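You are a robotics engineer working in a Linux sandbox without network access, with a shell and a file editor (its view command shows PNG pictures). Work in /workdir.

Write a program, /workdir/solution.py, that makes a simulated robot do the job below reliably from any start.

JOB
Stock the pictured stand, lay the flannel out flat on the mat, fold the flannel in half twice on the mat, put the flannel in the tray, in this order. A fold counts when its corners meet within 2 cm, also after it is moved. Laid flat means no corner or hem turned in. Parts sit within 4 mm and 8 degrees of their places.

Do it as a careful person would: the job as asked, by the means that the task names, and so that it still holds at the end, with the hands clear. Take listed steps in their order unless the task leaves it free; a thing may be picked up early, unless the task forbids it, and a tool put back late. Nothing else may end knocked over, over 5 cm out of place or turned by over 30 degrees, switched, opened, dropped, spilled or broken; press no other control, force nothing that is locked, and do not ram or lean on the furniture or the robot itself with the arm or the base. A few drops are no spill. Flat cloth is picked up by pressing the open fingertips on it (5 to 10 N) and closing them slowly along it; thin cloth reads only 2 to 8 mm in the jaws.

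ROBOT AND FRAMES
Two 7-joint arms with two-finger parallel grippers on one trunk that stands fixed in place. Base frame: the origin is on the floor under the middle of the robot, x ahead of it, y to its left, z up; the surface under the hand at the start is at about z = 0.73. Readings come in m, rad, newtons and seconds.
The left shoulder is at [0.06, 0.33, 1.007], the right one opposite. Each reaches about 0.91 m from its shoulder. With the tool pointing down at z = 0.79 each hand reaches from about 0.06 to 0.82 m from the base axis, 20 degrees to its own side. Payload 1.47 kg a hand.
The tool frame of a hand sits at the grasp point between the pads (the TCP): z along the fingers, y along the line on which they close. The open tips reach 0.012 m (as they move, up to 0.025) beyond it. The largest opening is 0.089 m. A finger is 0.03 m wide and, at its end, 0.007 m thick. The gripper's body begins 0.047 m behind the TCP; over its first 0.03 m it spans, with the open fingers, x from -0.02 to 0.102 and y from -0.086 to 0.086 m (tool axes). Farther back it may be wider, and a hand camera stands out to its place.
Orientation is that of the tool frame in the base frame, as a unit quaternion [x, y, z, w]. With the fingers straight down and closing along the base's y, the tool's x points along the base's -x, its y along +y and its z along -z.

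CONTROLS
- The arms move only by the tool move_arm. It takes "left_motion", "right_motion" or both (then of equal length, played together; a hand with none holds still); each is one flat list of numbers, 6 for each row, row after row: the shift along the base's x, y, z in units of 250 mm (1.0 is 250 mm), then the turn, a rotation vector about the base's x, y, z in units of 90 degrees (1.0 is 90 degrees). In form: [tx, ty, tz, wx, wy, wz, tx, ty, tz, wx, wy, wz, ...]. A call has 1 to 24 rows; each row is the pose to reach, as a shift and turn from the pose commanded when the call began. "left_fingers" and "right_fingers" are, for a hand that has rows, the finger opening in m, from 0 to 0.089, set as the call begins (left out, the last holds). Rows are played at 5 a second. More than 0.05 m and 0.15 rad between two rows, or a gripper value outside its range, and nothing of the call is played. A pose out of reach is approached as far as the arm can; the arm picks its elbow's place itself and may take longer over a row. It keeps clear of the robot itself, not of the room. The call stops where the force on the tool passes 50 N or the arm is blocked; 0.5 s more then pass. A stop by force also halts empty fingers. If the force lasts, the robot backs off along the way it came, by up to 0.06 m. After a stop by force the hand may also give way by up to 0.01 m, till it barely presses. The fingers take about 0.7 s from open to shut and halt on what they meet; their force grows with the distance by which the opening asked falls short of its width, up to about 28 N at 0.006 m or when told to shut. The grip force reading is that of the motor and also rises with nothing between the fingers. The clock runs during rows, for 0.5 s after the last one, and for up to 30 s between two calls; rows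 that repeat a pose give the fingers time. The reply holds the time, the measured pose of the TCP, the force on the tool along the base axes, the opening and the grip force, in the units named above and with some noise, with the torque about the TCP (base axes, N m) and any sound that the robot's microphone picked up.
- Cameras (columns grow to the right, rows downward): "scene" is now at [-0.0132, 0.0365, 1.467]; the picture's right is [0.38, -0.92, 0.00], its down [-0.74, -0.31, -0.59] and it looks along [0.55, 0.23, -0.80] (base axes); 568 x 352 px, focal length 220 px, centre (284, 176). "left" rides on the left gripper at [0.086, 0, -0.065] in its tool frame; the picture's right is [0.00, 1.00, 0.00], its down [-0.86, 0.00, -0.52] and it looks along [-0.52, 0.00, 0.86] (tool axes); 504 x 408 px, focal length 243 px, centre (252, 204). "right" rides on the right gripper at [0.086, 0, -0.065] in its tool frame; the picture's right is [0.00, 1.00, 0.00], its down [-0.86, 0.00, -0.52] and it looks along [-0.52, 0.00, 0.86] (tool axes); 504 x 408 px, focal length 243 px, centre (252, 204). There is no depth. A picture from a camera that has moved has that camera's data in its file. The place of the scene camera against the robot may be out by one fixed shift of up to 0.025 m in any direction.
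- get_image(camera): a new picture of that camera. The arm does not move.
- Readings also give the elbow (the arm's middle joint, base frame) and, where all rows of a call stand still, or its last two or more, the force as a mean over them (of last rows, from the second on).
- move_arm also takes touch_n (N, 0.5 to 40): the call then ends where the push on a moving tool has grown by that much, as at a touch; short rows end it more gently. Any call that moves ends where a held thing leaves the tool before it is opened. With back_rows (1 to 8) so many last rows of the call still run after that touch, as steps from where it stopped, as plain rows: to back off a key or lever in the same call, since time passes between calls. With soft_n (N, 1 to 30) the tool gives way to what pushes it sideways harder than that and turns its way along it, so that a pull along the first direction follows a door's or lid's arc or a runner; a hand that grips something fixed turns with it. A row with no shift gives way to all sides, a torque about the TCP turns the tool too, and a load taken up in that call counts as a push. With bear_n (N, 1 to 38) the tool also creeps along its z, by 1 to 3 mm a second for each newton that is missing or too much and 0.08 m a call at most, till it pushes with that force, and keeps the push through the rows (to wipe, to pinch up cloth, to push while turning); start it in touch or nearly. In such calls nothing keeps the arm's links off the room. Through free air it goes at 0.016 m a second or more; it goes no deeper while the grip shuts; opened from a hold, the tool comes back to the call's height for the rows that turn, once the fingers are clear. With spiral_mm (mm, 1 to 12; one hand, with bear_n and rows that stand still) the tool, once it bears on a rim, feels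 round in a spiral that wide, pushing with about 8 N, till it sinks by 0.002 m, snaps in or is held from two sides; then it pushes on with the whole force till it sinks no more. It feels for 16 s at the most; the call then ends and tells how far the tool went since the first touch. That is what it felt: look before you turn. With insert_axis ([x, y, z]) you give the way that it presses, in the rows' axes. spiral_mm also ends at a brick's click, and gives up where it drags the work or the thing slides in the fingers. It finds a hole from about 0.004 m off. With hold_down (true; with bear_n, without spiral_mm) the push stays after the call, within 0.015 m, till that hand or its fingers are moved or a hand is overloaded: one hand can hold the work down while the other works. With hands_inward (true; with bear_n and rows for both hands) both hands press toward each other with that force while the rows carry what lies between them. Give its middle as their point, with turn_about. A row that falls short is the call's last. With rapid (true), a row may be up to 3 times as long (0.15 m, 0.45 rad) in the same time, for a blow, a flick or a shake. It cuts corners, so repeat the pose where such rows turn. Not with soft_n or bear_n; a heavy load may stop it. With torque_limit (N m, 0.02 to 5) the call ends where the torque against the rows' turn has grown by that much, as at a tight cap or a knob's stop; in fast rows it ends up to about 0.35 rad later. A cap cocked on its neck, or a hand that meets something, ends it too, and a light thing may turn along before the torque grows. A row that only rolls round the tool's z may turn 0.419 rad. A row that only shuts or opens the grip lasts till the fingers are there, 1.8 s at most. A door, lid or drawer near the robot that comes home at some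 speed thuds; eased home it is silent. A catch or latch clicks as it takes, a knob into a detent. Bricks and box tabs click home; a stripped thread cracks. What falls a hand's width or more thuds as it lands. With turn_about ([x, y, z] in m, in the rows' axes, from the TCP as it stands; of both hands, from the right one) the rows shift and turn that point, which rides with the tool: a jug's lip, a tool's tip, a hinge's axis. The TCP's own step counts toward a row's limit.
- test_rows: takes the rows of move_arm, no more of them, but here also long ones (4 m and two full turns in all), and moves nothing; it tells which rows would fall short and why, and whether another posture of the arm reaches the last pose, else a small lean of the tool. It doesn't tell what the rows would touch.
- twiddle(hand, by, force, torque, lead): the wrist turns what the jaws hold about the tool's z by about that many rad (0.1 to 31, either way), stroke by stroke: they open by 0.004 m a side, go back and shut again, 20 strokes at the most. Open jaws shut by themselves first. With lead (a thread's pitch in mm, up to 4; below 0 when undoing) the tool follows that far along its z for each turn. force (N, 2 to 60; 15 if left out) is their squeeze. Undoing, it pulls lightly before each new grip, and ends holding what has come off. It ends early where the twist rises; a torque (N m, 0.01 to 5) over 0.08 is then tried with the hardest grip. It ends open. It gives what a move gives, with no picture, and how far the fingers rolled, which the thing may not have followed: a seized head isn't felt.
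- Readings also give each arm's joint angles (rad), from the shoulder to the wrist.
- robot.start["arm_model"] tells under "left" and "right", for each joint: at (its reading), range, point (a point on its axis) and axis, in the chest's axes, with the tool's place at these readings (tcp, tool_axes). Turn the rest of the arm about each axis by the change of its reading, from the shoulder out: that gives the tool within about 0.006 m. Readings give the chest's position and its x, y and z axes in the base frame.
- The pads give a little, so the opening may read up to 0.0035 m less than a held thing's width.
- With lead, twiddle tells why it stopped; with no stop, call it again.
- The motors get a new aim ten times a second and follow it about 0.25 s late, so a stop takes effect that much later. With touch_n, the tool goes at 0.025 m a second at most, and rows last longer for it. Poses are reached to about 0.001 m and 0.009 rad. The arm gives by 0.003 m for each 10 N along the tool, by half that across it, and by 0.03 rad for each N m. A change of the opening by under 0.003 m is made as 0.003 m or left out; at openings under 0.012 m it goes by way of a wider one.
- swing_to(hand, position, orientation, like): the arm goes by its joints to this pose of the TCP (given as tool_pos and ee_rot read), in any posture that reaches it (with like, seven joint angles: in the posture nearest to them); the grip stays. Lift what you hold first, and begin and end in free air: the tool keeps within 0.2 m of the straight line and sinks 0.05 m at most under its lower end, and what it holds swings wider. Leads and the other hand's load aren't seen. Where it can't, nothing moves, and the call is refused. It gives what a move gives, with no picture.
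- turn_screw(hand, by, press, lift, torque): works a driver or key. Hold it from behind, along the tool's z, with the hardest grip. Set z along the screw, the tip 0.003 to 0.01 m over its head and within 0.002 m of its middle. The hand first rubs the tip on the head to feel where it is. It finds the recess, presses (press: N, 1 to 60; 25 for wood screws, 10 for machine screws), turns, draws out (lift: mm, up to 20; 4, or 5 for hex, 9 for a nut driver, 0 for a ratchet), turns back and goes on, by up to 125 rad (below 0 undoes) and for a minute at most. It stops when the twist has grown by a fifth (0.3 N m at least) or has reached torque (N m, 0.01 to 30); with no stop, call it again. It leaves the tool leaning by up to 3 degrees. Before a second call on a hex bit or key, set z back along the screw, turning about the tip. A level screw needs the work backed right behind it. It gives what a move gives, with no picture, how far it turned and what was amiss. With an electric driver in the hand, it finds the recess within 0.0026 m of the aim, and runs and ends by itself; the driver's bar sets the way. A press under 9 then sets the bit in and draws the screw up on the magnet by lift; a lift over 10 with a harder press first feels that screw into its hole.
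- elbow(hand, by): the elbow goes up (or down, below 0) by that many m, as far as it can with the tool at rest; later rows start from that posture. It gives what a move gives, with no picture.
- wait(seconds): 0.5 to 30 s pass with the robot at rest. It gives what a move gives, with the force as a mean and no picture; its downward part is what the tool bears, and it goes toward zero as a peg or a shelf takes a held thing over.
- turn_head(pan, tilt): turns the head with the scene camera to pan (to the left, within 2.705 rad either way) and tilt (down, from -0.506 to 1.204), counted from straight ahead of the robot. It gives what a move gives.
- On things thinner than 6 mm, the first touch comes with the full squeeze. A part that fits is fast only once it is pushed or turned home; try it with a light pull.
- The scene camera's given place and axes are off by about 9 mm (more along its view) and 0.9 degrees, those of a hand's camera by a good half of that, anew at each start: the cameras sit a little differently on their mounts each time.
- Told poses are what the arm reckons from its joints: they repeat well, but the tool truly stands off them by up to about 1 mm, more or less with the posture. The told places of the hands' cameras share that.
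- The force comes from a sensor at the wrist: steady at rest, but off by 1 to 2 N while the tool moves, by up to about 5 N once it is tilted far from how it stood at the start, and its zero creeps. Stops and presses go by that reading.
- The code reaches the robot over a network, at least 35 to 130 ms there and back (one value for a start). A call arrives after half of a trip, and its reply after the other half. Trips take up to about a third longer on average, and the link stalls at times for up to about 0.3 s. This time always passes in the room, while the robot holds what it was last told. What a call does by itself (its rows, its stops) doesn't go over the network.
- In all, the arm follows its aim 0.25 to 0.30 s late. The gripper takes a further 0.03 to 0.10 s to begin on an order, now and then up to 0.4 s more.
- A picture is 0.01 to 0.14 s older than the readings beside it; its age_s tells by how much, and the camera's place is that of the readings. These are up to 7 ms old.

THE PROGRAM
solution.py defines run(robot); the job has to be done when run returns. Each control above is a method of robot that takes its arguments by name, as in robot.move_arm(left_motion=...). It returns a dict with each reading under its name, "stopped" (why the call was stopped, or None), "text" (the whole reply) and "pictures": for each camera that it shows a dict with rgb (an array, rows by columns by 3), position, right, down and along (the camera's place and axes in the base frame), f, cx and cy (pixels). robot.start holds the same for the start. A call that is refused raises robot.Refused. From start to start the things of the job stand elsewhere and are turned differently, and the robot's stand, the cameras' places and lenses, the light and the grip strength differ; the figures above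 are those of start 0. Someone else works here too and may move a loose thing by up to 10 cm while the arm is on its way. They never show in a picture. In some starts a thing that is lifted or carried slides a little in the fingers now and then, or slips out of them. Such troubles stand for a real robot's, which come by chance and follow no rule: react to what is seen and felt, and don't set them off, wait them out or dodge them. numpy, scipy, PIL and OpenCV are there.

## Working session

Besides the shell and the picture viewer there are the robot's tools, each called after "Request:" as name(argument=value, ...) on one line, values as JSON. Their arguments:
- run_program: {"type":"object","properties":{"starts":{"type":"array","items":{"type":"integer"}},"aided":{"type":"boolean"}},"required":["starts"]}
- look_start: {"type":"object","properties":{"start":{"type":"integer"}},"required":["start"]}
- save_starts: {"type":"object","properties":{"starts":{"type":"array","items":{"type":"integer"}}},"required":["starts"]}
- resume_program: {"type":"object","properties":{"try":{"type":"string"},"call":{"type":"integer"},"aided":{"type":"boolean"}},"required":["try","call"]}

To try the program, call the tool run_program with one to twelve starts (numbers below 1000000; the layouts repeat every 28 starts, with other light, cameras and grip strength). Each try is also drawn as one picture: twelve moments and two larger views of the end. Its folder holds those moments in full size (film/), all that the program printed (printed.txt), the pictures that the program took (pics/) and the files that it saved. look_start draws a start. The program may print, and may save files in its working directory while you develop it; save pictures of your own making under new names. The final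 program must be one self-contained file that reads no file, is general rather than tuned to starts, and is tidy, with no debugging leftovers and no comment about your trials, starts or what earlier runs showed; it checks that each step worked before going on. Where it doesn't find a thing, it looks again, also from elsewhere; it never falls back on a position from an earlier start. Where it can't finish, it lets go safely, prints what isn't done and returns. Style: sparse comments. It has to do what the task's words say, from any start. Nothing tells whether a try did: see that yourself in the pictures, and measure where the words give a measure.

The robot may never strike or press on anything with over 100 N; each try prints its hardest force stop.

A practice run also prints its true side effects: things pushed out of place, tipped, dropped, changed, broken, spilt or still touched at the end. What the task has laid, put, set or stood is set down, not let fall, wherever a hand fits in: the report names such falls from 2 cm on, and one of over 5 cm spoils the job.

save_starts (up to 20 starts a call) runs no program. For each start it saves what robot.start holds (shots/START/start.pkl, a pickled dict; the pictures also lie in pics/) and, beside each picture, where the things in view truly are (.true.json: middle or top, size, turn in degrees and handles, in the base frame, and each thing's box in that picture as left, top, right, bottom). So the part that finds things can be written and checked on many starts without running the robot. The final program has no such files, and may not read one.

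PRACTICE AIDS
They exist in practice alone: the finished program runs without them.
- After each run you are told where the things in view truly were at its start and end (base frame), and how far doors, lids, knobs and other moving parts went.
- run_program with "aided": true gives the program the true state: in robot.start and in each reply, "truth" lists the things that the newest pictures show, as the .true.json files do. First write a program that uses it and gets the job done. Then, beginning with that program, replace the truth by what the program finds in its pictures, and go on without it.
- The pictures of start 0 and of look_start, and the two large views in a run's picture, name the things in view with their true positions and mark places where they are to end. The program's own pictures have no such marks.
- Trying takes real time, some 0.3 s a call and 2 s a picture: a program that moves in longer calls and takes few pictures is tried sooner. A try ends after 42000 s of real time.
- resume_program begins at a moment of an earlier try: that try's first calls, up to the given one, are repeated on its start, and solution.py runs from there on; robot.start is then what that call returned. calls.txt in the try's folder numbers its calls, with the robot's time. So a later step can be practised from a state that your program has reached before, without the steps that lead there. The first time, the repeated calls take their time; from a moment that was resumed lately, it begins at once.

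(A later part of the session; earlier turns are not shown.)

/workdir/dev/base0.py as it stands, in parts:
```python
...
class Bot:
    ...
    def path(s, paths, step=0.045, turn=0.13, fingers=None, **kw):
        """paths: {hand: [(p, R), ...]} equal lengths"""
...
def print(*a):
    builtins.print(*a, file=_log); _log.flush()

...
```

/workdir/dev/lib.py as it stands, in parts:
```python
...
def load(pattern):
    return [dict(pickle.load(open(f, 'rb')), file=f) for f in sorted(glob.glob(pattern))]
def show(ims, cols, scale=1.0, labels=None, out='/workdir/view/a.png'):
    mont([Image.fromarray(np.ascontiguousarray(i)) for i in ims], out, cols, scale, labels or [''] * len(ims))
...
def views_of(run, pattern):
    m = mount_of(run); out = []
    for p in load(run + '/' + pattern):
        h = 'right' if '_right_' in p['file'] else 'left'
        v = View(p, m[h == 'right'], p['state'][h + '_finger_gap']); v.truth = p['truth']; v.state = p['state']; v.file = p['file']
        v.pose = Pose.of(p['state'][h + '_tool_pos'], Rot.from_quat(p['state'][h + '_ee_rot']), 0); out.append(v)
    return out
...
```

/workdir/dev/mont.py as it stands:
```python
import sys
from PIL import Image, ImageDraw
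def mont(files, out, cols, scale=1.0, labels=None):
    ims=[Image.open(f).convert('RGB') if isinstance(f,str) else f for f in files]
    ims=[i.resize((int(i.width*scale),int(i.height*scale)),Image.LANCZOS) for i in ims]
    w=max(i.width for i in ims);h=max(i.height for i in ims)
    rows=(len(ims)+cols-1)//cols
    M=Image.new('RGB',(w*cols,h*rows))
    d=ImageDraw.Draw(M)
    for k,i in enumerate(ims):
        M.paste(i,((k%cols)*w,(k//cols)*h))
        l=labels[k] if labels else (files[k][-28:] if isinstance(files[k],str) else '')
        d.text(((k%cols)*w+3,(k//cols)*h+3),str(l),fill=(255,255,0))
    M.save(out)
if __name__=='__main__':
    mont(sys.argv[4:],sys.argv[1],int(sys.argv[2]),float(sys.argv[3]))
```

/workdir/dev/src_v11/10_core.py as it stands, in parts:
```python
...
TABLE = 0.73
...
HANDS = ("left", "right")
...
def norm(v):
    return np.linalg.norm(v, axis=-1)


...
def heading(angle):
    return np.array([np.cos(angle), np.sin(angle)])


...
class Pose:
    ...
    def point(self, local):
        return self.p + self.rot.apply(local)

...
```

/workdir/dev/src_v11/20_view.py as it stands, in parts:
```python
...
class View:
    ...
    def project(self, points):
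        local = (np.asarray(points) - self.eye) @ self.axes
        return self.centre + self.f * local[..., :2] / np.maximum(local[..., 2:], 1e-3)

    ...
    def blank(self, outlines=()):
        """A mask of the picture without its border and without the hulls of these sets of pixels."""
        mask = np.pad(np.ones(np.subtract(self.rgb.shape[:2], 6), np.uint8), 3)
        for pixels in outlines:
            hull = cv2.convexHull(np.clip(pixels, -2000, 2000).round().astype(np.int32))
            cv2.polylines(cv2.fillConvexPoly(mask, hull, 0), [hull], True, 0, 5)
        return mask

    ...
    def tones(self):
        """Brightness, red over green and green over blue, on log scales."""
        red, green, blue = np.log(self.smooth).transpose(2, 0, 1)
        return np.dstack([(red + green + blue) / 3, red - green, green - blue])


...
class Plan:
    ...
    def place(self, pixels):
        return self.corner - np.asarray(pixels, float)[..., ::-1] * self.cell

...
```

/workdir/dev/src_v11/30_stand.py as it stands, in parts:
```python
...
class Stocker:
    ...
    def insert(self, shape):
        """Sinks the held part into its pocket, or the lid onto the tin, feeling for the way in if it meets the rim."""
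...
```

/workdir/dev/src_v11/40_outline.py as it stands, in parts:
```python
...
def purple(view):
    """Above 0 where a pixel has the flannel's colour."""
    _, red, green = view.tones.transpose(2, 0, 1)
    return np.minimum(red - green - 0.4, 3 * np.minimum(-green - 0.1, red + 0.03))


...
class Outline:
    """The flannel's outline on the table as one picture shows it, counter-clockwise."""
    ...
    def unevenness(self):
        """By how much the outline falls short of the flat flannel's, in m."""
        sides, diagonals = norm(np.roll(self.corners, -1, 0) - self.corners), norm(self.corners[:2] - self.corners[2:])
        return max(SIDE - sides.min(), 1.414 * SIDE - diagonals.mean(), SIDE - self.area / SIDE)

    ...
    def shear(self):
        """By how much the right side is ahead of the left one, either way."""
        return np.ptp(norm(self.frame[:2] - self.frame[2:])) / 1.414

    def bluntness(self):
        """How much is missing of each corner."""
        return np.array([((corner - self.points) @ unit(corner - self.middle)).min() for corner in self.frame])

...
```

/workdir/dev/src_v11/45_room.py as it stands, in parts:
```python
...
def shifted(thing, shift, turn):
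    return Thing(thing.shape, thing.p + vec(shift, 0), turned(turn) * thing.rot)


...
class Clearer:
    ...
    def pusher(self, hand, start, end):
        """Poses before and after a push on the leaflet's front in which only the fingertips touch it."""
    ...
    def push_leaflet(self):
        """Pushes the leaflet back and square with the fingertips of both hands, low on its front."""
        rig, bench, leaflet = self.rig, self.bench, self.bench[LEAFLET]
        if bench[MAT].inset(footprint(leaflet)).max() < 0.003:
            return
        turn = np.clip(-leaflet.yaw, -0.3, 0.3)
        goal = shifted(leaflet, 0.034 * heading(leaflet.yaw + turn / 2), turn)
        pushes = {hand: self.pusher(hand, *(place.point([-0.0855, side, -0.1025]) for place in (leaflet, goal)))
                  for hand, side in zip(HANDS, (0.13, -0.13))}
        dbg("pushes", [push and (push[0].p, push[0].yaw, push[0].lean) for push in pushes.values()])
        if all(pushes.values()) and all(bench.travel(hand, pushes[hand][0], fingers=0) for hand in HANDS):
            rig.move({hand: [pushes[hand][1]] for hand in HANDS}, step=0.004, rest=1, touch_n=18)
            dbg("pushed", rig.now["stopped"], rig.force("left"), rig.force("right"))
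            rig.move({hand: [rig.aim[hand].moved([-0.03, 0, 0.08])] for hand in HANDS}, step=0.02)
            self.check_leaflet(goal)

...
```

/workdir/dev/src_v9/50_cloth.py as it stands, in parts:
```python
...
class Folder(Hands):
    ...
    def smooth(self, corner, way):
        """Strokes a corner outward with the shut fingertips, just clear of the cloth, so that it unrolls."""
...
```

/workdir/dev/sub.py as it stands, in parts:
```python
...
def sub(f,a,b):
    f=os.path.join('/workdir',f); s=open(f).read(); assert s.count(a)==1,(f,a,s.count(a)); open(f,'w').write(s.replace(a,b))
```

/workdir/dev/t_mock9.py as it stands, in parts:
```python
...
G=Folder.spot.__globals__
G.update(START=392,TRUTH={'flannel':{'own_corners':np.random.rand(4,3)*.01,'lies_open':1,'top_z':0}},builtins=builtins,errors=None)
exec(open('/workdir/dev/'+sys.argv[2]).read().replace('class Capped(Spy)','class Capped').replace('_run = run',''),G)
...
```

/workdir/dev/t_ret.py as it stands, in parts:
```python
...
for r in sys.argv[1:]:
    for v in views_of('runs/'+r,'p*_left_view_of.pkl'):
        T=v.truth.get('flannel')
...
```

```bash
cd /workdir; cat src/30_stand.py
```

```text
# ---------------------------------------------------------------- stocking the stand

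Grasp = namedtuple("Grasp", "pose width cost")
SURE = 0.6
LID_RISE = 0.005


def grasps(thing):
    """Ways of taking a thing by two opposite sides."""
    axes, size = thing.rot.as_matrix().T, thing.shape.size
    upper = np.argmax(np.abs(axes[:, 2]))
    top = axes[upper] * np.sign(axes[upper, 2])
    if thing.shape.form != "disc":
        sides = [(sign * axes[k], size[k]) for k in range(3) for sign in (-1, 1) if k != upper and size[k] < OPEN]
    elif upper == 2:
        sides = [(thing.rot.apply(vec(heading(a), 0)), size[0]) for a in np.arange(24) * PI / 12]
    else:
        top = unit(UP - axes[2] * axes[2, 2])
        sides = [(sign * np.cross(top, axes[2]), size[0]) for sign in (-1, 1)]
    pitches = (0, -0.2, 0.2, -0.4, 0.4) + ((-0.7, 0.7, -0.95, 0.95) if thing.tilt > 0.7 else ())
    depths = [depth for depth in (0.024, 0.02, 0.016, 0.012, 0.0085, 0.006, 0.003) if 0.1 * size[upper] < depth < size[upper]]
    sides = [(across, width, 0.6 * abs(across[2])) for across, width in sides] + [
        (unit(across * [1, 1, 0]), width, 1 + 5 * abs(across[2])) for across, width in sides if 0.05 < abs(across[2]) < 0.35]
    for (across, width, cost), pitch, depth in itertools.product(sides, pitches, depths):
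        along = Rot.from_rotvec(across * pitch).apply(-unit(top - across * (top @ across)))
        p = thing.p + top * (size[upper] / 2 - depth) - along * tip_reach(width)
        pose = Pose.of(p, Rot.from_matrix(np.column_stack([np.cross(across, along), across, along])), azimuth("left", p) - PI)
        yield Grasp(pose, width, cost + 2 * abs(pitch) + 1.2 * np.log(depths[0] / depth))


def gripped(thing, pose):
    """A thing in the tool's frame, once the pads have squared it up."""
    held = thing.inside(pose)
    axes = held.rot.as_matrix().T
    across = axes[np.argmax(np.abs(axes[:, 1]))]
    if thing.shape.form == "disc":
        across = unit([0, 1, 0] - axes[2] * axes[2, 1])
    return Thing(thing.shape, held.p * [1, 0, 1], Rot.from_rotvec(np.cross(across, [0, np.sign(across[1]), 0])) * held.rot)


def twins(thing):
    """The turns in which a thing takes up the same room."""
    count = 24 if thing.shape.form == "disc" else {STAND: 1, BLOCK: 2, ROUGE: 4}[thing.shape]
    flips = [Rot.identity()] + ([Rot.from_rotvec([PI, 0, 0])] if thing.shape is ROUGE else [])
    return [Thing(thing.shape, thing.p, thing.rot * turned(2 * PI * k / count) * flip) for k in range(count) for flip in flips]


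def carrying(held, target):
    """The tool pose that brings a held thing to a target."""
    rot = target.rot * held.rot.inv()
    p = target.p - rot.apply(held.p)
    return Pose.of(p, rot, azimuth("left", p) - PI)


def slant_between(a, b):
    return np.arccos(min(1.0, abs(a.axis @ b.axis) if a.shape is ROUGE else a.axis @ b.axis))


class Stocker:
    """Puts the parts into the stand with the left hand."""

    def __init__(self, bench):
        self.bench, self.rig, self.seated = bench, bench.rig, {}
        self.held, self.width, self.shunned = None, 0.0, []

    # ---- seeing

    def note_stand(self, stand):
        self.bench.note(stand)
        for part in self.seated.values():
            self.bench.note(part.carried_by(stand))

    def seat(self, shape):
        """Where a part belongs."""
        if shape is LID:
            tin = self.bench[TIN]
            return Thing(LID, tin.point(UP * ((TIN.size[2] - LID.size[2]) / 2 + LID_RISE)), self.bench[STAND].rot)
        z = STAND.size[2] / 2 - POCKET_DEPTH + shape.size[2] / 2
        return Thing(shape, (POCKET_X[shape.name], 0, z), Rot.identity()).carried_by(self.bench[STAND])

    def close_views(self, place, height):
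        yaw = self.rig.aim["left"].yaw
        turn = 1.1 if yaw - azimuth("left", place) < -2.6 else -1.1
        return [self.bench.view_of("left", place, height, yaw + extra, 0.4) for extra in (0, turn)]

    def search(self, shape, views, middle, size):
        if shape is STAND:
            return find_stand(views, middle, size)
        views = [view.without(self.bench[other] for other in self.seated if other is not shape) for view in views]
        found, before = find_part(shape, views, middle, size), self.bench[shape].p
        in_shadow = [fit_part(shape, views, before, lean) for lean in (0.28, 0.45) if found.score < 0.75]
        return best_of([found] + [thing for thing in in_shadow if thing.score > SURE and norm(thing.p - before) < 0.008])

    def inspect(self, shape):
        """Finds a thing afresh from close by; where it is gone, looks for it from higher up and from other sides."""
        bench, place = self.bench, self.bench[shape].p
        for attempt in range(6):
            views = self.close_views(place, 0.25 if shape is STAND else 0.2)
            thing = self.search(shape, views, place, 0.34)
            dbg("inspect", shape.name, thing.score, against_truth(thing))
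            if thing.score > SURE and norm((thing.p - place)[:2]) < 0.045:
                self.note_stand(thing) if shape is STAND else bench.note(thing)
                return thing, views
            if thing.score <= SURE:
                spots = [place[:2]] + [bench[BOARD].p[:2] + [x, y - 0.1 * (attempt // 2)] for x, y in ((0.1, 0), (-0.08, 0))]
                views = [bench.view_of("left", spot, 0.34, -0.5 - k - attempt % 3, 0.2) for k, spot in enumerate(spots)]
                thing = self.search(shape, views, bench[BOARD].p - [0, 0.1 * (attempt // 2), 0], 0.7)
            place = thing.p if thing.score > 0.3 else place
        raise Trouble(f"the {shape.name} was not found")

    def in_hand(self, view):
        """Measures how the held thing sits in the fingers; False if it is not seen there."""
        pose, view = self.rig.pose("left"), view.masked(view.blank())
        tool = np.kron(np.eye(2), pose.rot.as_matrix())
        trust = tool @ np.diag([2e5, 2e5, 2e5, 3e4, 50, 3e4]) @ tool.T
        best = fit(self.held.carried_by(pose), [view], (5, 4, 3, 2, 2, 1.5), trust)
        if best.score < 0.75:
            slides = [Thing(self.held.shape, self.held.p + [x, 0, z], Rot.from_rotvec([0, pitch, 0]) * self.held.rot)
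                      for x, z, pitch in grid((-0.005, 0, 0.005), (0, 0.005, 0.01), (-0.3, -0.15, 0, 0.15, 0.3))]
            other = best_of(fit(slide.carried_by(pose), [view], (8, 6, 4, 3, 2, 1.5), trust) for slide in slides)
            best = other if other.score > best.score + 0.05 else best
        dbg("in hand", best.shape.name, best.score, (best.inside(pose).p - self.held.p) * 1000, against_truth(best))
        if best.score > 0.45:
            self.held = best.inside(pose)
        return best.score > 0.45

    def check_stand(self, view):
        """Measures the stand again; False if it is no longer about there."""
        load = [self.held.carried_by(self.rig.pose("left"))] if self.held else []
        view = view.without(load + [self.bench[shape] for shape in self.seated])
        stand = fit(self.bench[STAND], [view], (8, 6, 4, 3, 2, 2, 1.5), np.diag([1e3, 1e3, 1e6, 1e5, 1e5, 10]))
        dbg("check stand", stand.score, (stand.p - self.bench[STAND].p) * 1000, against_truth(stand))
        if stand.score > SURE:
            self.note_stand(stand)
        return stand.score > SURE

    def sits(self, shape, views):
        """Whether the pictures show the top of a part where it belongs."""
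        seat, others = self.seat(shape), [self.bench[other] for other in self.seated if other is not shape]
        top = Shape(shape.name, shape.form, shape.size, 0, shape.edges[shape.edges[:, 2] > (-1 if shape is LID else 0)])
        nearer = [view.without(thing for thing in others if thing.shape is not TIN and norm(thing.p - view.eye) < norm(seat.p - view.eye)) for view in views]
        seen = fit(Thing(top, seat.p, seat.rot), nearer, (5, 4, 3, 2, 1.5), np.diag([1e5, 1e5, 1e6, 3e3, 3e3, 100]))
        dbg("sits", shape.name, seen.score, (seen.p - seat.p) * 1000, np.degrees(slant_between(seen, seat)), against_truth(seat))
        return seen.score > 0.5 and norm(seen.p - seat.p) < 0.004 and slant_between(seen, seat) < 0.12

    # ---- planning

    def strain(self, pose, width, shape, play):
        """How awkward a pose with the fingers round a thing is; None if the hand does not fit or reach there."""
        skip = [shape] + ([TIN] if shape is LID and norm(pose.p - self.bench[TIN].p) < 0.05 else [])
        gap = min(OPEN, width + play)
        if not within_reach("left", pose) or self.bench.hand_room(pose, gap, width, skip=skip) < 0:
            return None
        room = self.bench.hand_room(pose, gap, width, skip=skip + [BOARD, STAND], floor=0)
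        failed = sum(norm(pose.p - other.p) < 0.02 and (pose.rot * other.rot.inv()).magnitude() < 0.35 for other in self.shunned)
        return 2 * failed + (1 - rises(room, 0, 0.015)) + (1 - rises(wrist_slack("left", pose), 0.3, 0.8)) + 2 * (1 - rises(reach_slack("left", pose), 0, 0.04))

    def placing(self, held, width, targets, start, most_lean):
        """The easiest pose that sets a held thing on one of the targets, with its cost and that target."""
        options = [(carrying(held, target), target) for target in targets]
        options = sorted(((0.25 * abs(pose.yaw - start.yaw) + 2 * norm(pose.lean), pose, target) for pose, target in options
                          if norm(pose.lean) < most_lean), key=lambda option: option[0])
        best = (np.inf, None, None)
        for cost, pose, target in options:
            if cost > best[0]:
                break
            strain = self.strain(pose, width, held.shape, 0.01)
            if strain is not None and cost + strain < best[0]:
                best = (cost + strain, pose, target)
        return best

    def rate(self, thing, targets, most_lean):
        """The cost of the easiest grasp that also allows setting the thing on one of the targets, and that grasp."""
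        yaw, best = self.rig.aim["left"].yaw, (np.inf, None)
        ranked = sorted((grasp._replace(cost=grasp.cost + 0.08 * abs(grasp.pose.yaw - yaw)) for grasp in grasps(thing)), key=lambda grasp: grasp.cost)
        for grasp in ranked:
            if grasp.cost > best[0]:
                break
            strain = self.strain(grasp.pose, grasp.width, thing.shape, 0.014)
            if strain is not None and grasp.cost + strain < best[0]:
                cost = grasp.cost + strain + self.placing(gripped(thing, grasp.pose), grasp.width, targets, grasp.pose, most_lean)[0]
                best = min(best, (cost, grasp), key=lambda option: option[0])
        return best

    def plan(self, thing):
        """A grasp, and the places to set the part on first if it cannot go straight into the stand."""
        seat = self.seat(thing.shape)
        grasp, places = self.rate(thing, twins(seat), 0.45)[1] if slant_between(thing, seat) < 0.7 else None, None
        if grasp is None:
            places = self.free_places(thing.shape, thing.p)
            grasp = self.rate(thing, places, 1.0)[1]
        if grasp is None and thing.tilt > 0.7:
            places = self.halfway_places(places)
            grasp = self.rate(thing, places, 1.0)[1]
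        if grasp is None:
            raise Trouble(f"there is no room to grip the {thing.shape.name}")
        return grasp, places

    def free_places(self, shape, near):
        """A part upright in all turns on the most open spot of the board."""
        board = self.bench[BOARD]
        spots = board.point(grid(np.arange(-0.12, 0.121, 0.01), np.arange(-0.06, 0.061, 0.01), [0.005 + shape.size[2] / 2]))
        room = np.min([thing.distance(spots) for other, thing in self.bench.things.items() if other not in (shape, BOARD, MAT)], 0)
        spot = spots[np.argmax(np.minimum(room, 0.07) - 0.1 * norm(spots - near))]
        return [twin for yaw in ([0] if shape.form == "disc" else np.arange(4) * PI / 8) for twin in twins(Thing(shape, spot, turned(yaw)))]

    def halfway_places(self, upright):
        """The ways of laying a part on its side from which it can most easily be stood up on one of these places."""
        shape, spot = upright[0].shape, upright[0].p
        falls = [Rot.from_rotvec(PI / 2 * axis) for axis in np.eye(3)[:2 if shape is BLOCK else 1]]
        places = [settled(shape, turned(yaw) * fall, spot, BOARD_TOP) for yaw in np.arange(12) * PI / 6 for fall in falls]
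        costs = [self.rate(place, upright, 1.0)[0] for place in places]
        return [twin for place, cost in zip(places, costs) if cost < min(costs) + 1.5 for twin in twins(place)]

    def firm_place(self, stand):
        """The nearest place off the mat where the board bears the stand under all its pockets; None if it had best stay."""
        bench, board, options = self.bench, self.bench[BOARD], []
        for x, y, turn in grid(np.arange(-0.13, 0.131, 0.01), np.arange(-0.07, 0.071, 0.01), np.arange(-1.6, 1.61, 0.2)):
            place = Thing(STAND, vec(board.point([x, y, 0])[:2], BOARD_TOP + STAND.size[2] / 2), turned(stand.yaw + turn))
            shift = norm((place.p - stand.p)[:2])
            options.append((shift + 0.06 * abs(turn) + 0.04 * (shift > 0.046 or abs(turn) > 0.5), place))
        best = (self.in_the_way(stand) - 0.04 if self.is_firm(stand) else np.inf, None)
        for cost, place in sorted(options, key=lambda option: option[0]):
            if cost > best[0]:
                break
            if self.is_firm(place, 0.004):
                hull = place.hull()
                room = min(bench[shape].distance(hull).min() for shape in PARTS)
                cost += 3 * max(0, 0.035 - room) + self.in_the_way(place)
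                if room > 0.008 and cost < best[0] and self.rate(stand, [place], 0.45)[1]:
                    best = (cost, place)
        return best[1]

    def in_the_way(self, stand):
        return 6 * max(0, self.bench[MAT].inset(stand.hull()).max() - 0.012)

    def is_firm(self, stand, margin=0.0):
        feet = stand.point([(-0.08, -0.015, 0), (-0.08, 0.015, 0), (0.08, -0.01, 0), (0.08, 0.01, 0)])
        borne = self.bench[BOARD].inset(feet).min() > margin or stand.p[2] < BOARD_TOP + 0.004
        return stand.tilt < 0.03 and borne and norm((feet - SHOULDER["left"])[:, :2]).max() < 0.67 - 2 * margin

    # ---- handling

    def holds(self):
        if self.held and self.rig.gap("left") < self.width - 0.007:
            self.bench.note(self.held.carried_by(self.rig.pose("left")))
            self.held = None
        return self.held is not None

    def take(self, thing, views, grasp):
        """Grips a thing, after a last look at it from just above."""
        rig, gap = self.rig, min(OPEN, grasp.width + 0.014)
        if not self.bench.travel("left", grasp.pose.backed(0.045), fingers=min(OPEN, gap + 0.02)):
            self.shunned.append(grasp.pose)
            return False
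        view = rig.look("left")
        seen = fit(thing, [view], (6, 4, 3, 2), np.diag([1e5, 1e5, 1e7, 1e3, 1e3, 10]))
        dbg("last look", seen.score, (seen.p - thing.p) * 1000, against_truth(seen))
        if seen.score < 0.5 or norm(seen.p - thing.p) > 0.004:
            return False
        thing, held = fit(thing, views + [view], (3, 2, 1.5), RESTING if thing.level else LOOSE), thing.inside(grasp.pose)
        pose = carrying(held, thing)
        rig.go("left", pose.backed(0.028), fingers=gap, rest=2)
        if not rig.go("left", pose, step=0.004, rest=2, touch_n=5) and norm(rig.pose("left").p - pose.p) > 0.003:
            self.shunned.append(grasp.pose)
            rig.go("left", grasp.pose.backed(0.045))
            return False
        rig.stay("left", 2, fingers=grasp.width + 0.004)
        rig.stay("left", 3, fingers=grasp.width - 0.012)
        dbg("gripped", rig.gap("left"), rig.force("left"))
        if abs(rig.gap("left") - grasp.width) > 0.007:
            rig.stay("left", 2, fingers=gap)
            rig.go("left", pose.backed(0.045))
            return False
        self.held, self.width = gripped(thing, rig.pose("left")), rig.gap("left")
        rig.go("left", pose.moved(0.012 * UP), step=0.004, rest=2)
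        return self.holds()

    def release(self):
        pose = self.rig.pose("left")
        thing = self.bench.note(self.held.carried_by(pose))
        self.rig.stay("left", 3, fingers=self.width + 0.011)
        self.held = None
        self.rig.go("left", pose.backed(0.03), pose.backed(0.03).moved(0.02 * UP), step=0.012, rest=2)
        return thing

    def lower(self, pose, past):
        """Lowers the held thing toward a pose till it is borne. Returns how far above the pose it stopped."""
        self.rig.go("left", pose.moved(-past * UP), step=max(0.0013, past / 40), rest=1, touch_n=3)
        return self.rig.pose("left").p[2] - pose.p[2]

    def set_down(self, targets):
        """Sets the held thing on one of the targets, or as it is where it is if none can be reached."""
        rig = self.rig
        if self.held.shape is not STAND:
            self.in_hand(rig.look("left"))
        pose = self.placing(self.held, self.width, targets, rig.aim["left"], 1.0)[1]
        if pose is None:
            load = self.held.carried_by(rig.aim["left"])
            shift = vec((targets[0].p - load.p)[:2], BOARD_TOP - load.hull()[:, 2].min())
            pose = rig.aim["left"].moved(shift)
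        arrived = self.bench.travel("left", pose.moved(0.012 * UP), self.held)
        if self.holds():
            self.lower(pose if arrived else rig.pose("left"), 0.015 if arrived else 0.15)
            self.release()

    def let_go(self):
        """Sets whatever the hand still holds on a free spot of the board."""
        if self.holds():
            self.set_down(self.free_places(self.held.shape, self.rig.pose("left").p))

    def aim_at(self, shape):
        return self.placing(self.held, self.width, twins(self.seat(shape)), self.rig.aim["left"], 0.5)[1]

    def hover(self, shape):
        """Holds the part beside its place and measures both in one picture. Returns whether both were seen."""
        bench, pose = self.bench, self.aim_at(shape)
        if pose is None:
            return False
        spots = [pose.moved(vec(ahead * heading(pose.yaw), up)) for ahead in (0.05, 0.025, 0) for up in np.arange(0.022, 0.07, 0.006)]
        for spot in spots:
            points = spot.point(np.vstack([hand_points(round(self.width, 3), 0), self.held.hull()]))
            if within_reach("left", spot) and bench.room(points, [shape]) > 0.006:
                bench.travel("left", spot, self.held)
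                break
        if not self.holds():
            return False
        view = self.rig.look("left")
        return self.in_hand(view) and self.check_stand(view)

    def line_up(self, shape, depth):
        """Brings the part just over its place, correcting for slides. Returns the pose that seats it."""
        for attempt in range(3):
            pose, before = self.aim_at(shape), self.held
            if pose is None:
                return None
            above = pose.moved(self.bench[STAND].axis * (depth + 0.004))
            if attempt == 0:
                self.bench.travel("left", above, self.held)
            if not (self.rig.settle("left", above) and self.holds() and self.in_hand(self.rig.look("left"))):
                return None
            if norm(self.held.p - before.p) < 0.001 and slant_between(self.held, before) < 0.03:
                self.held = before
                return pose
        return None

    def insert(self, shape):
        """Sinks the held part into its pocket, or the lid onto the tin, feeling for the way in if it meets the rim."""
        rig, depth = self.rig, LID.size[2] - LID_RISE if shape is LID else POCKET_DEPTH
        pose = self.hover(shape) and self.line_up(shape, depth)
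        if not pose:
            return False
        left = self.lower(pose, 0.004)
        dbg("lowered", shape.name, left, rig.force("left"))
        if left > 0.0035:
            rig.stay("left", 2, bear_n=10, spiral_mm=4, insert_axis=(-self.bench[STAND].axis).tolist())
            left = rig.pose("left").p[2] - pose.p[2]
            dbg("spiral", left, rig.sounds)
        if left > 0.0035:
            rig.go("left", rig.pose("left").moved(0.02 * UP), step=0.005, rest=2)
            return False
        if self.holds():
            self.release()
        self.seated[shape] = self.seat(shape).inside(self.bench[STAND])
        self.note_stand(self.bench[STAND])
        view = rig.look("left")
        if self.check_stand(view) and self.sits(shape, [view]) or self.sits(shape, self.inspect(STAND)[1]):
            return True
        del self.seated[shape]
        return False

    def press_lid(self):
        """Presses the middle of the lid with the shut fingertips till it snaps home. One that is felt too high is cocked, and is left."""
        rig, top = self.rig, self.bench[LID].point(UP * LID.size[2] / 2)
        poses = [Pose.by_point(top, rig.aim["left"].yaw + turn, lean * unit((top - SHOULDER["left"])[:2]))
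                 for lean, turn in grid((0, 0.15, 0.3), (0, 1, -1, 2, -2))]
        pose = next((pose for pose in poses if self.strain(pose, 0.0, LID, 0.0) is not None), poses[0])
        if "snap" in rig.sounds or not self.bench.travel("left", pose.moved(0.015 * UP), fingers=0):
            return "snap" in rig.sounds
        rig.go("left", pose.moved(-0.006 * UP), step=0.002, rest=1, touch_n=4)
        dbg("lid touch", rig.pose("left").p[2] - pose.p[2])
        for force in (15, 24, 29, 34, 38, 38):
            rig.stay("left", 5, bear_n=force, insert_axis=[0, 0, -1])
            height = rig.pose("left").p[2] - pose.p[2]
            dbg("press", force, height, rig.force("left"), rig.sounds)
            if "snap" in rig.sounds or not -0.0045 < height < 0.0025:
                break
        rig.go("left", pose.moved(0.03 * UP), step=0.01, rest=2)
        return "snap" in rig.sounds or -0.0045 < height < -0.002 and self.sits(LID, self.inspect(STAND)[1])

    def steady_stand(self):
        """A stand that hangs over the board's edge would rock or be in the flannel's way, so it is set further onto the board."""
        for _ in range(4):
            stand, views = self.inspect(STAND)
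            place = self.firm_place(stand)
            if place is None:
                return
            dbg("moving stand", place.p - stand.p, place.yaw - stand.yaw)
            if self.take(stand, views, self.rate(stand, [place], 0.45)[1]):
                self.set_down([place])

    def stock(self, shape):
        for _ in range(9):
            self.bench.unwind("left")
            thing, views = self.inspect(shape)
            grasp, places = self.plan(thing)
            dbg("grasp", shape.name, not places, grasp.pose.p, grasp.pose.yaw, grasp.pose.lean, grasp.width, grasp.cost)
            if not self.take(thing, views, grasp):
                continue
            if places:
                self.set_down(places)
                continue
            self.rig.sounds = ""
            if self.insert(shape):
                if shape is not LID or self.press_lid():
                    return
                del self.seated[LID]
            self.let_go()
            self.inspect(STAND)
        raise Trouble(f"the {shape.name} could not be put into its place")

    def run(self):
        self.steady_stand()
        for _ in range(3):
            for shape in PARTS:
                if shape not in self.seated:
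                    self.stock(shape)
            views = self.inspect(STAND)[1]
            self.seated = {shape: part for shape, part in self.seated.items() if shape is TIN or self.sits(shape, views)}
            if len(self.seated) == len(PARTS):
                return
        raise Trouble("the parts do not stay in their places")
```

```bash
cd /workdir; cat > dev/r2.py <<'EOF'
exec(open('/workdir/dev/lib.py').read())
for r in sorted(glob.glob('/workdir/runs/0[56]*_start*')):
    if not glob.glob(r + '/log.txt') or 'pushed' not in open(r + '/log.txt').read(): continue
    ts = []
    for f in sorted(glob.glob(r + '/p*.pkl')):
        t = pickle.load(open(f, 'rb'))['truth']
        for n in t:
            if 'leaflet' in n or 'instr' in n or 'card' in n: ts.append(t[n])
    if ts:
        k = 'centre' if 'centre' in ts[0] else 'top'
        print(r[-12:], int(r.split('start')[-1]) % 28, np.round((np.array(ts[-1][k]) - ts[0][k]) * 1000), ts[0]['yaw'], ts[-1]['yaw'])
EOF
python3 dev/r2.py
```

```text
050_start367 3 [32. -2.  0.] -96.0 -92.0
050_start374 10 [41. -7.  0.] -103.0 -96.0
050_start391 27 [45. 10.  0.] -75.0 -82.0
058_start394 2 [27.  1.  0.] -93.0 -90.0
058_start407 15 [38.  6.  0.] -79.0 -85.0
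060_start422 2 [25.  1.  0.] -93.0 -90.0
060_start429 9 [48. 10.  0.] -75.0 -82.0
060_start435 15 [38.  6.  0.] -79.0 -85.0
062_start450 2 [26.  0.  0.] -93.0 -90.0
062_start451 3 [31. -1.  0.] -96.0 -92.0
062_start460 12 [38. -3.  0.] -99.0 -93.0
062_start462 14 [28.  1.  0.] -90.0 -90.0
062_start470 22 [34. -1.  0.] -97.0 -92.0
069_start479 3 [33. -2.  0.] -97.0 -92.0
069_start485 9 [47. 12.  0.] -75.0 -82.0
069_start486 10 [42. -9.  0.] -103.0 -97.0
069_start489 13 [31. -1.  0.] -95.0 -91.0
069_start491 15 [38.  6.  0.] -79.0 -85.0
069_start497 21 [43. 10.  0.] -74.0 -82.0
069_start498 22 [31. -1.  0.] -97.0 -92.0
069_start503 27 [45. 11.  0.] -75.0 -82.0
```

```bash
cd /workdir; cat > dev/r3.py <<'EOF'
exec(open('/workdir/dev/lib.py').read())
vs = views_of('/workdir/runs/069_start491', 'p*_left_view_of.pkl')
v = [v for v in vs if 'p230' in v.file][0]
for row in (40, 80, 120):
    print([tuple(v.rgb[row, c]) for c in range(110, 260, 10)].__str__().replace('np.uint8', ''))
# how often is the cloth burnt in all runs?
for r in sorted(glob.glob('/workdir/runs/0[56]*_start*')):
    fs = sorted(glob.glob(r + '/p*_left_view_of.pkl'))
    if not fs or not glob.glob(r + '/log.txt'): continue
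    try: vs = views_of(r, fs[-1].split('/')[-1])
    except Exception as e: continue
    worst = 0
    for f in fs[-6:]:
        v = views_of(r, f.split('/')[-1])[0]
        t = v.truth.get('flannel')
        if not t: continue
        c = np.array(t['own_corners']); 
        m = np.zeros(v.rgb.shape[:2], np.uint8); cv2.fillConvexPoly(m, cv2.convexHull(v.project(c).round().astype(np.int32)), 1)
        if m.sum() > 500: worst = max(worst, (v.rgb[m > 0][:, 2] > 252).mean())
    if worst > 0.05: print(r[-12:], int(r.split('start')[-1]) % 28, 'blue clipped %.2f' % worst)
EOF
python3 dev/r3.py
```

```text
[((245), (181), (127)), ((153), (151), (159)), ((117), (115), (125)), ((255), (243), (255)), ((255), (220), (255)), ((253), (184), (255)), ((255), (192), (255)), ((255), (214), (255)), ((253), (193), (254)), ((254), (194), (253)), ((252), (189), (252)), ((255), (190), (255)), ((249), (169), (255)), ((213), (140), (235)), ((168), (108), (192))]
[((255), (195), (133)), ((222), (153), (100)), ((162), (158), (165)), ((92), (81), (98)), ((254), (229), (254)), ((255), (206), (255)), ((255), (192), (255)), ((255), (214), (255)), ((254), (197), (255)), ((255), (199), (255)), ((255), (202), (255)), ((255), (188), (255)), ((251), (173), (255)), ((223), (148), (245)), ((187), (123), (212))]
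[((133), (115), (96)), ((227), (168), (119)), ((164), (139), (127)), ((151), (150), (157)), ((255), (245), (255)), ((255), (214), (255)), ((253), (199), (254)), ((255), (201), (255)), ((255), (191), (255)), ((255), (205), (255)), ((255), (213), (255)), ((255), (195), (255)), ((255), (180), (255)), ((225), (150), (247)), ((182), (118), (208))]
050_start364 0 blue clipped 0.52
050_start372 8 blue clipped 0.16
058_start392 0 blue clipped 0.14
058_start412 20 blue clipped 0.36
058_start418 26 blue clipped 0.05
060_start426 6 blue clipped 0.17
060_start428 8 blue clipped 0.18
060_start431 11 blue clipped 0.11
060_start443 23 blue clipped 0.07
062_start450 2 blue clipped 0.29
062_start453 5 blue clipped 0.20
062_start460 12 blue clipped 0.58
062_start462 14 blue clipped 0.26
069_start482 6 blue clipped 0.40
069_start484 8 blue clipped 0.46
069_start486 10 blue clipped 0.24
069_start491 15 blue clipped 0.36
069_start503 27 blue clipped 0.06
```

```bash
cd /workdir; cp dev/src_v10/50_cloth.py src/50_cloth.py; cat dev/sub.py; cat > /tmp/e1.py <<'EOF'
import sys; sys.path.insert(0, '/workdir/dev')
from sub import sub
F = '/workdir/src/40_outline.py'
sub(F, '''    """Above 0 where a pixel has the flannel's colour."""
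    _, red, green = view.tones.transpose(2, 0, 1)
    return np.minimum(red - green - 0.4, 3 * np.minimum(-green - 0.1, red + 0.03))
''', '''    """Above 0 where a pixel has the flannel's colour, or the pinkish white to which glare bleaches it."""
    _, red, green = view.tones.transpose(2, 0, 1)
    glare = view.smooth[..., ::2].min(2)
    bleached = 0.01 * np.minimum(glare - 245, glare - view.smooth[..., 1] - 4)
    return np.maximum(np.minimum(red - green - 0.4, 3 * np.minimum(-green - 0.1, red + 0.03)), bleached)
''')
F = '/workdir/src/45_room.py'
sub(F, '''        turn = np.clip(-leaflet.yaw, -0.3, 0.3)
        goal = shifted(leaflet, 0.034 * heading(leaflet.yaw + turn / 2), turn)
        pushes = {hand: self.pusher(hand, *(place.point([-0.0855, side, -0.1025]) for place in (leaflet, goal)))
                  for hand, side in zip(HANDS, (0.13, -0.13))}
''', '''        for lever in (0.18, 0.155, 0.13):
            turn = np.clip(-leaflet.yaw, -0.75 * lever, 0.75 * lever)
            goal = shifted(leaflet, 0.04 * heading(leaflet.yaw + turn / 2), turn)
            sides = (lever, -0.13) if turn < 0 else (0.13, -lever)
            pushes = {hand: self.pusher(hand, leaflet.point([-0.0855, side, -0.1025]), goal.point([-0.08, side, -0.1025]))
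                      for hand, side in zip(HANDS, sides)}
            if all(pushes.values()):
                break
''')
sub(F, '''"""Pushes the leaflet back and square with the fingertips of both hands, low on its front."""''',
 '''"""Pushes the leaflet back with the fingertips of both hands, low on its front; the end that juts out is pushed further."""''')
EOF
python3 /tmp/e1.py; cat > dev/r3.py <<'EOF'
exec(open('/workdir/dev/lib.py').read())
vs = views_of('/workdir/runs/069_start491', 'p*_left_view_of.pkl')
for v in vs[-8:]:
    c = np.array(v.truth['flannel']['own_corners'])
    o = Outline(v, c.mean(0)[:2], 0.9, 0.002)
    print(v.file[-22:], 'u %.1f s %.1f' % (1000 * o.unevenness(), 1000 * o.shear()), (1000 * o.bluntness()).round(), o.size, [round(1000 * norm(c[:, :2] - k).min(), 1) for k in o.corners])
EOF
python3 dev/r3.py
```

```text
import os
def sub(f,a,b):
    f=os.path.join('/workdir',f); s=open(f).read(); assert s.count(a)==1,(f,a,s.count(a)); open(f,'w').write(s.replace(a,b))
/p110_left_view_of.pkl u 72.5 s 2.6 [-1.  8. 16. 13.] [0.3162 0.3299] [np.float64(32.3), np.float64(4.6), np.float64(1.4), np.float64(35.0)]
/p113_left_view_of.pkl u 75.4 s 0.9 [ 1.  4. 18.  6.] [0.333 0.331] [np.float64(28.1), np.float64(7.3), np.float64(2.4), np.float64(11.7)]
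/p151_left_view_of.pkl u 18.5 s 0.4 [2. 6. 6. 4.] [0.3401 0.3362] [np.float64(16.1), np.float64(3.4), np.float64(2.2), np.float64(3.1)]
/p193_left_view_of.pkl u 15.5 s 6.3 [ 7. 11.  4.  3.] [0.3384 0.3372] [np.float64(10.4), np.float64(11.8), np.float64(1.9), np.float64(0.7)]
/p230_left_view_of.pkl u 5.2 s 3.4 [0. 1. 5. 4.] [0.342  0.3396] [np.float64(2.3), np.float64(1.6), np.float64(1.8), np.float64(3.0)]
/p271_left_view_of.pkl u 13.7 s 11.9 [ 0. 13.  3.  3.] [0.3409 0.3394] [np.float64(8.8), np.float64(11.3), np.float64(3.3), np.float64(1.6)]
/p308_left_view_of.pkl u 19.5 s 1.8 [ 5. 10.  7.  4.] [0.342  0.3396] [np.float64(13.5), np.float64(13.2), np.float64(1.5), np.float64(3.6)]
/p347_left_view_of.pkl u 14.6 s 15.1 [-2. 18.  3.  3.] [0.3416 0.3389] [np.float64(9.0), np.float64(12.1), np.float64(3.2), np.float64(0.7)]
```

```bash
cd /workdir; cat > dev/r3.py <<'EOF'
exec(open('/workdir/dev/lib.py').read())
vs = views_of('/workdir/runs/069_start491', 'p*_left_view_of.pkl')
ims = []
for v in vs[-6:]:
    c = np.array(v.truth['flannel']['own_corners'])
    o = Outline(v, c.mean(0)[:2], 0.9, 0.002)
    im = cv2.resize(v.rgb[:270, 100:400], None, fx=2, fy=2, interpolation=cv2.INTER_CUBIC)
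    for q in (v.project(np.insert(o.points, 2, TABLE + .002, 1)) - [100, 0] + .5) * 2 - .5: cv2.circle(im, tuple(q.round().astype(int)), 0, (0, 255, 0), -1)
    for q in (v.project(c) - [100, 0] + .5) * 2 - .5: cv2.circle(im, tuple(q.round().astype(int)), 3, (255, 0, 0), 1)
    ims.append(im)
show(ims, 3)
EOF
python3 dev/r3.py
```

```text
(no output)
```

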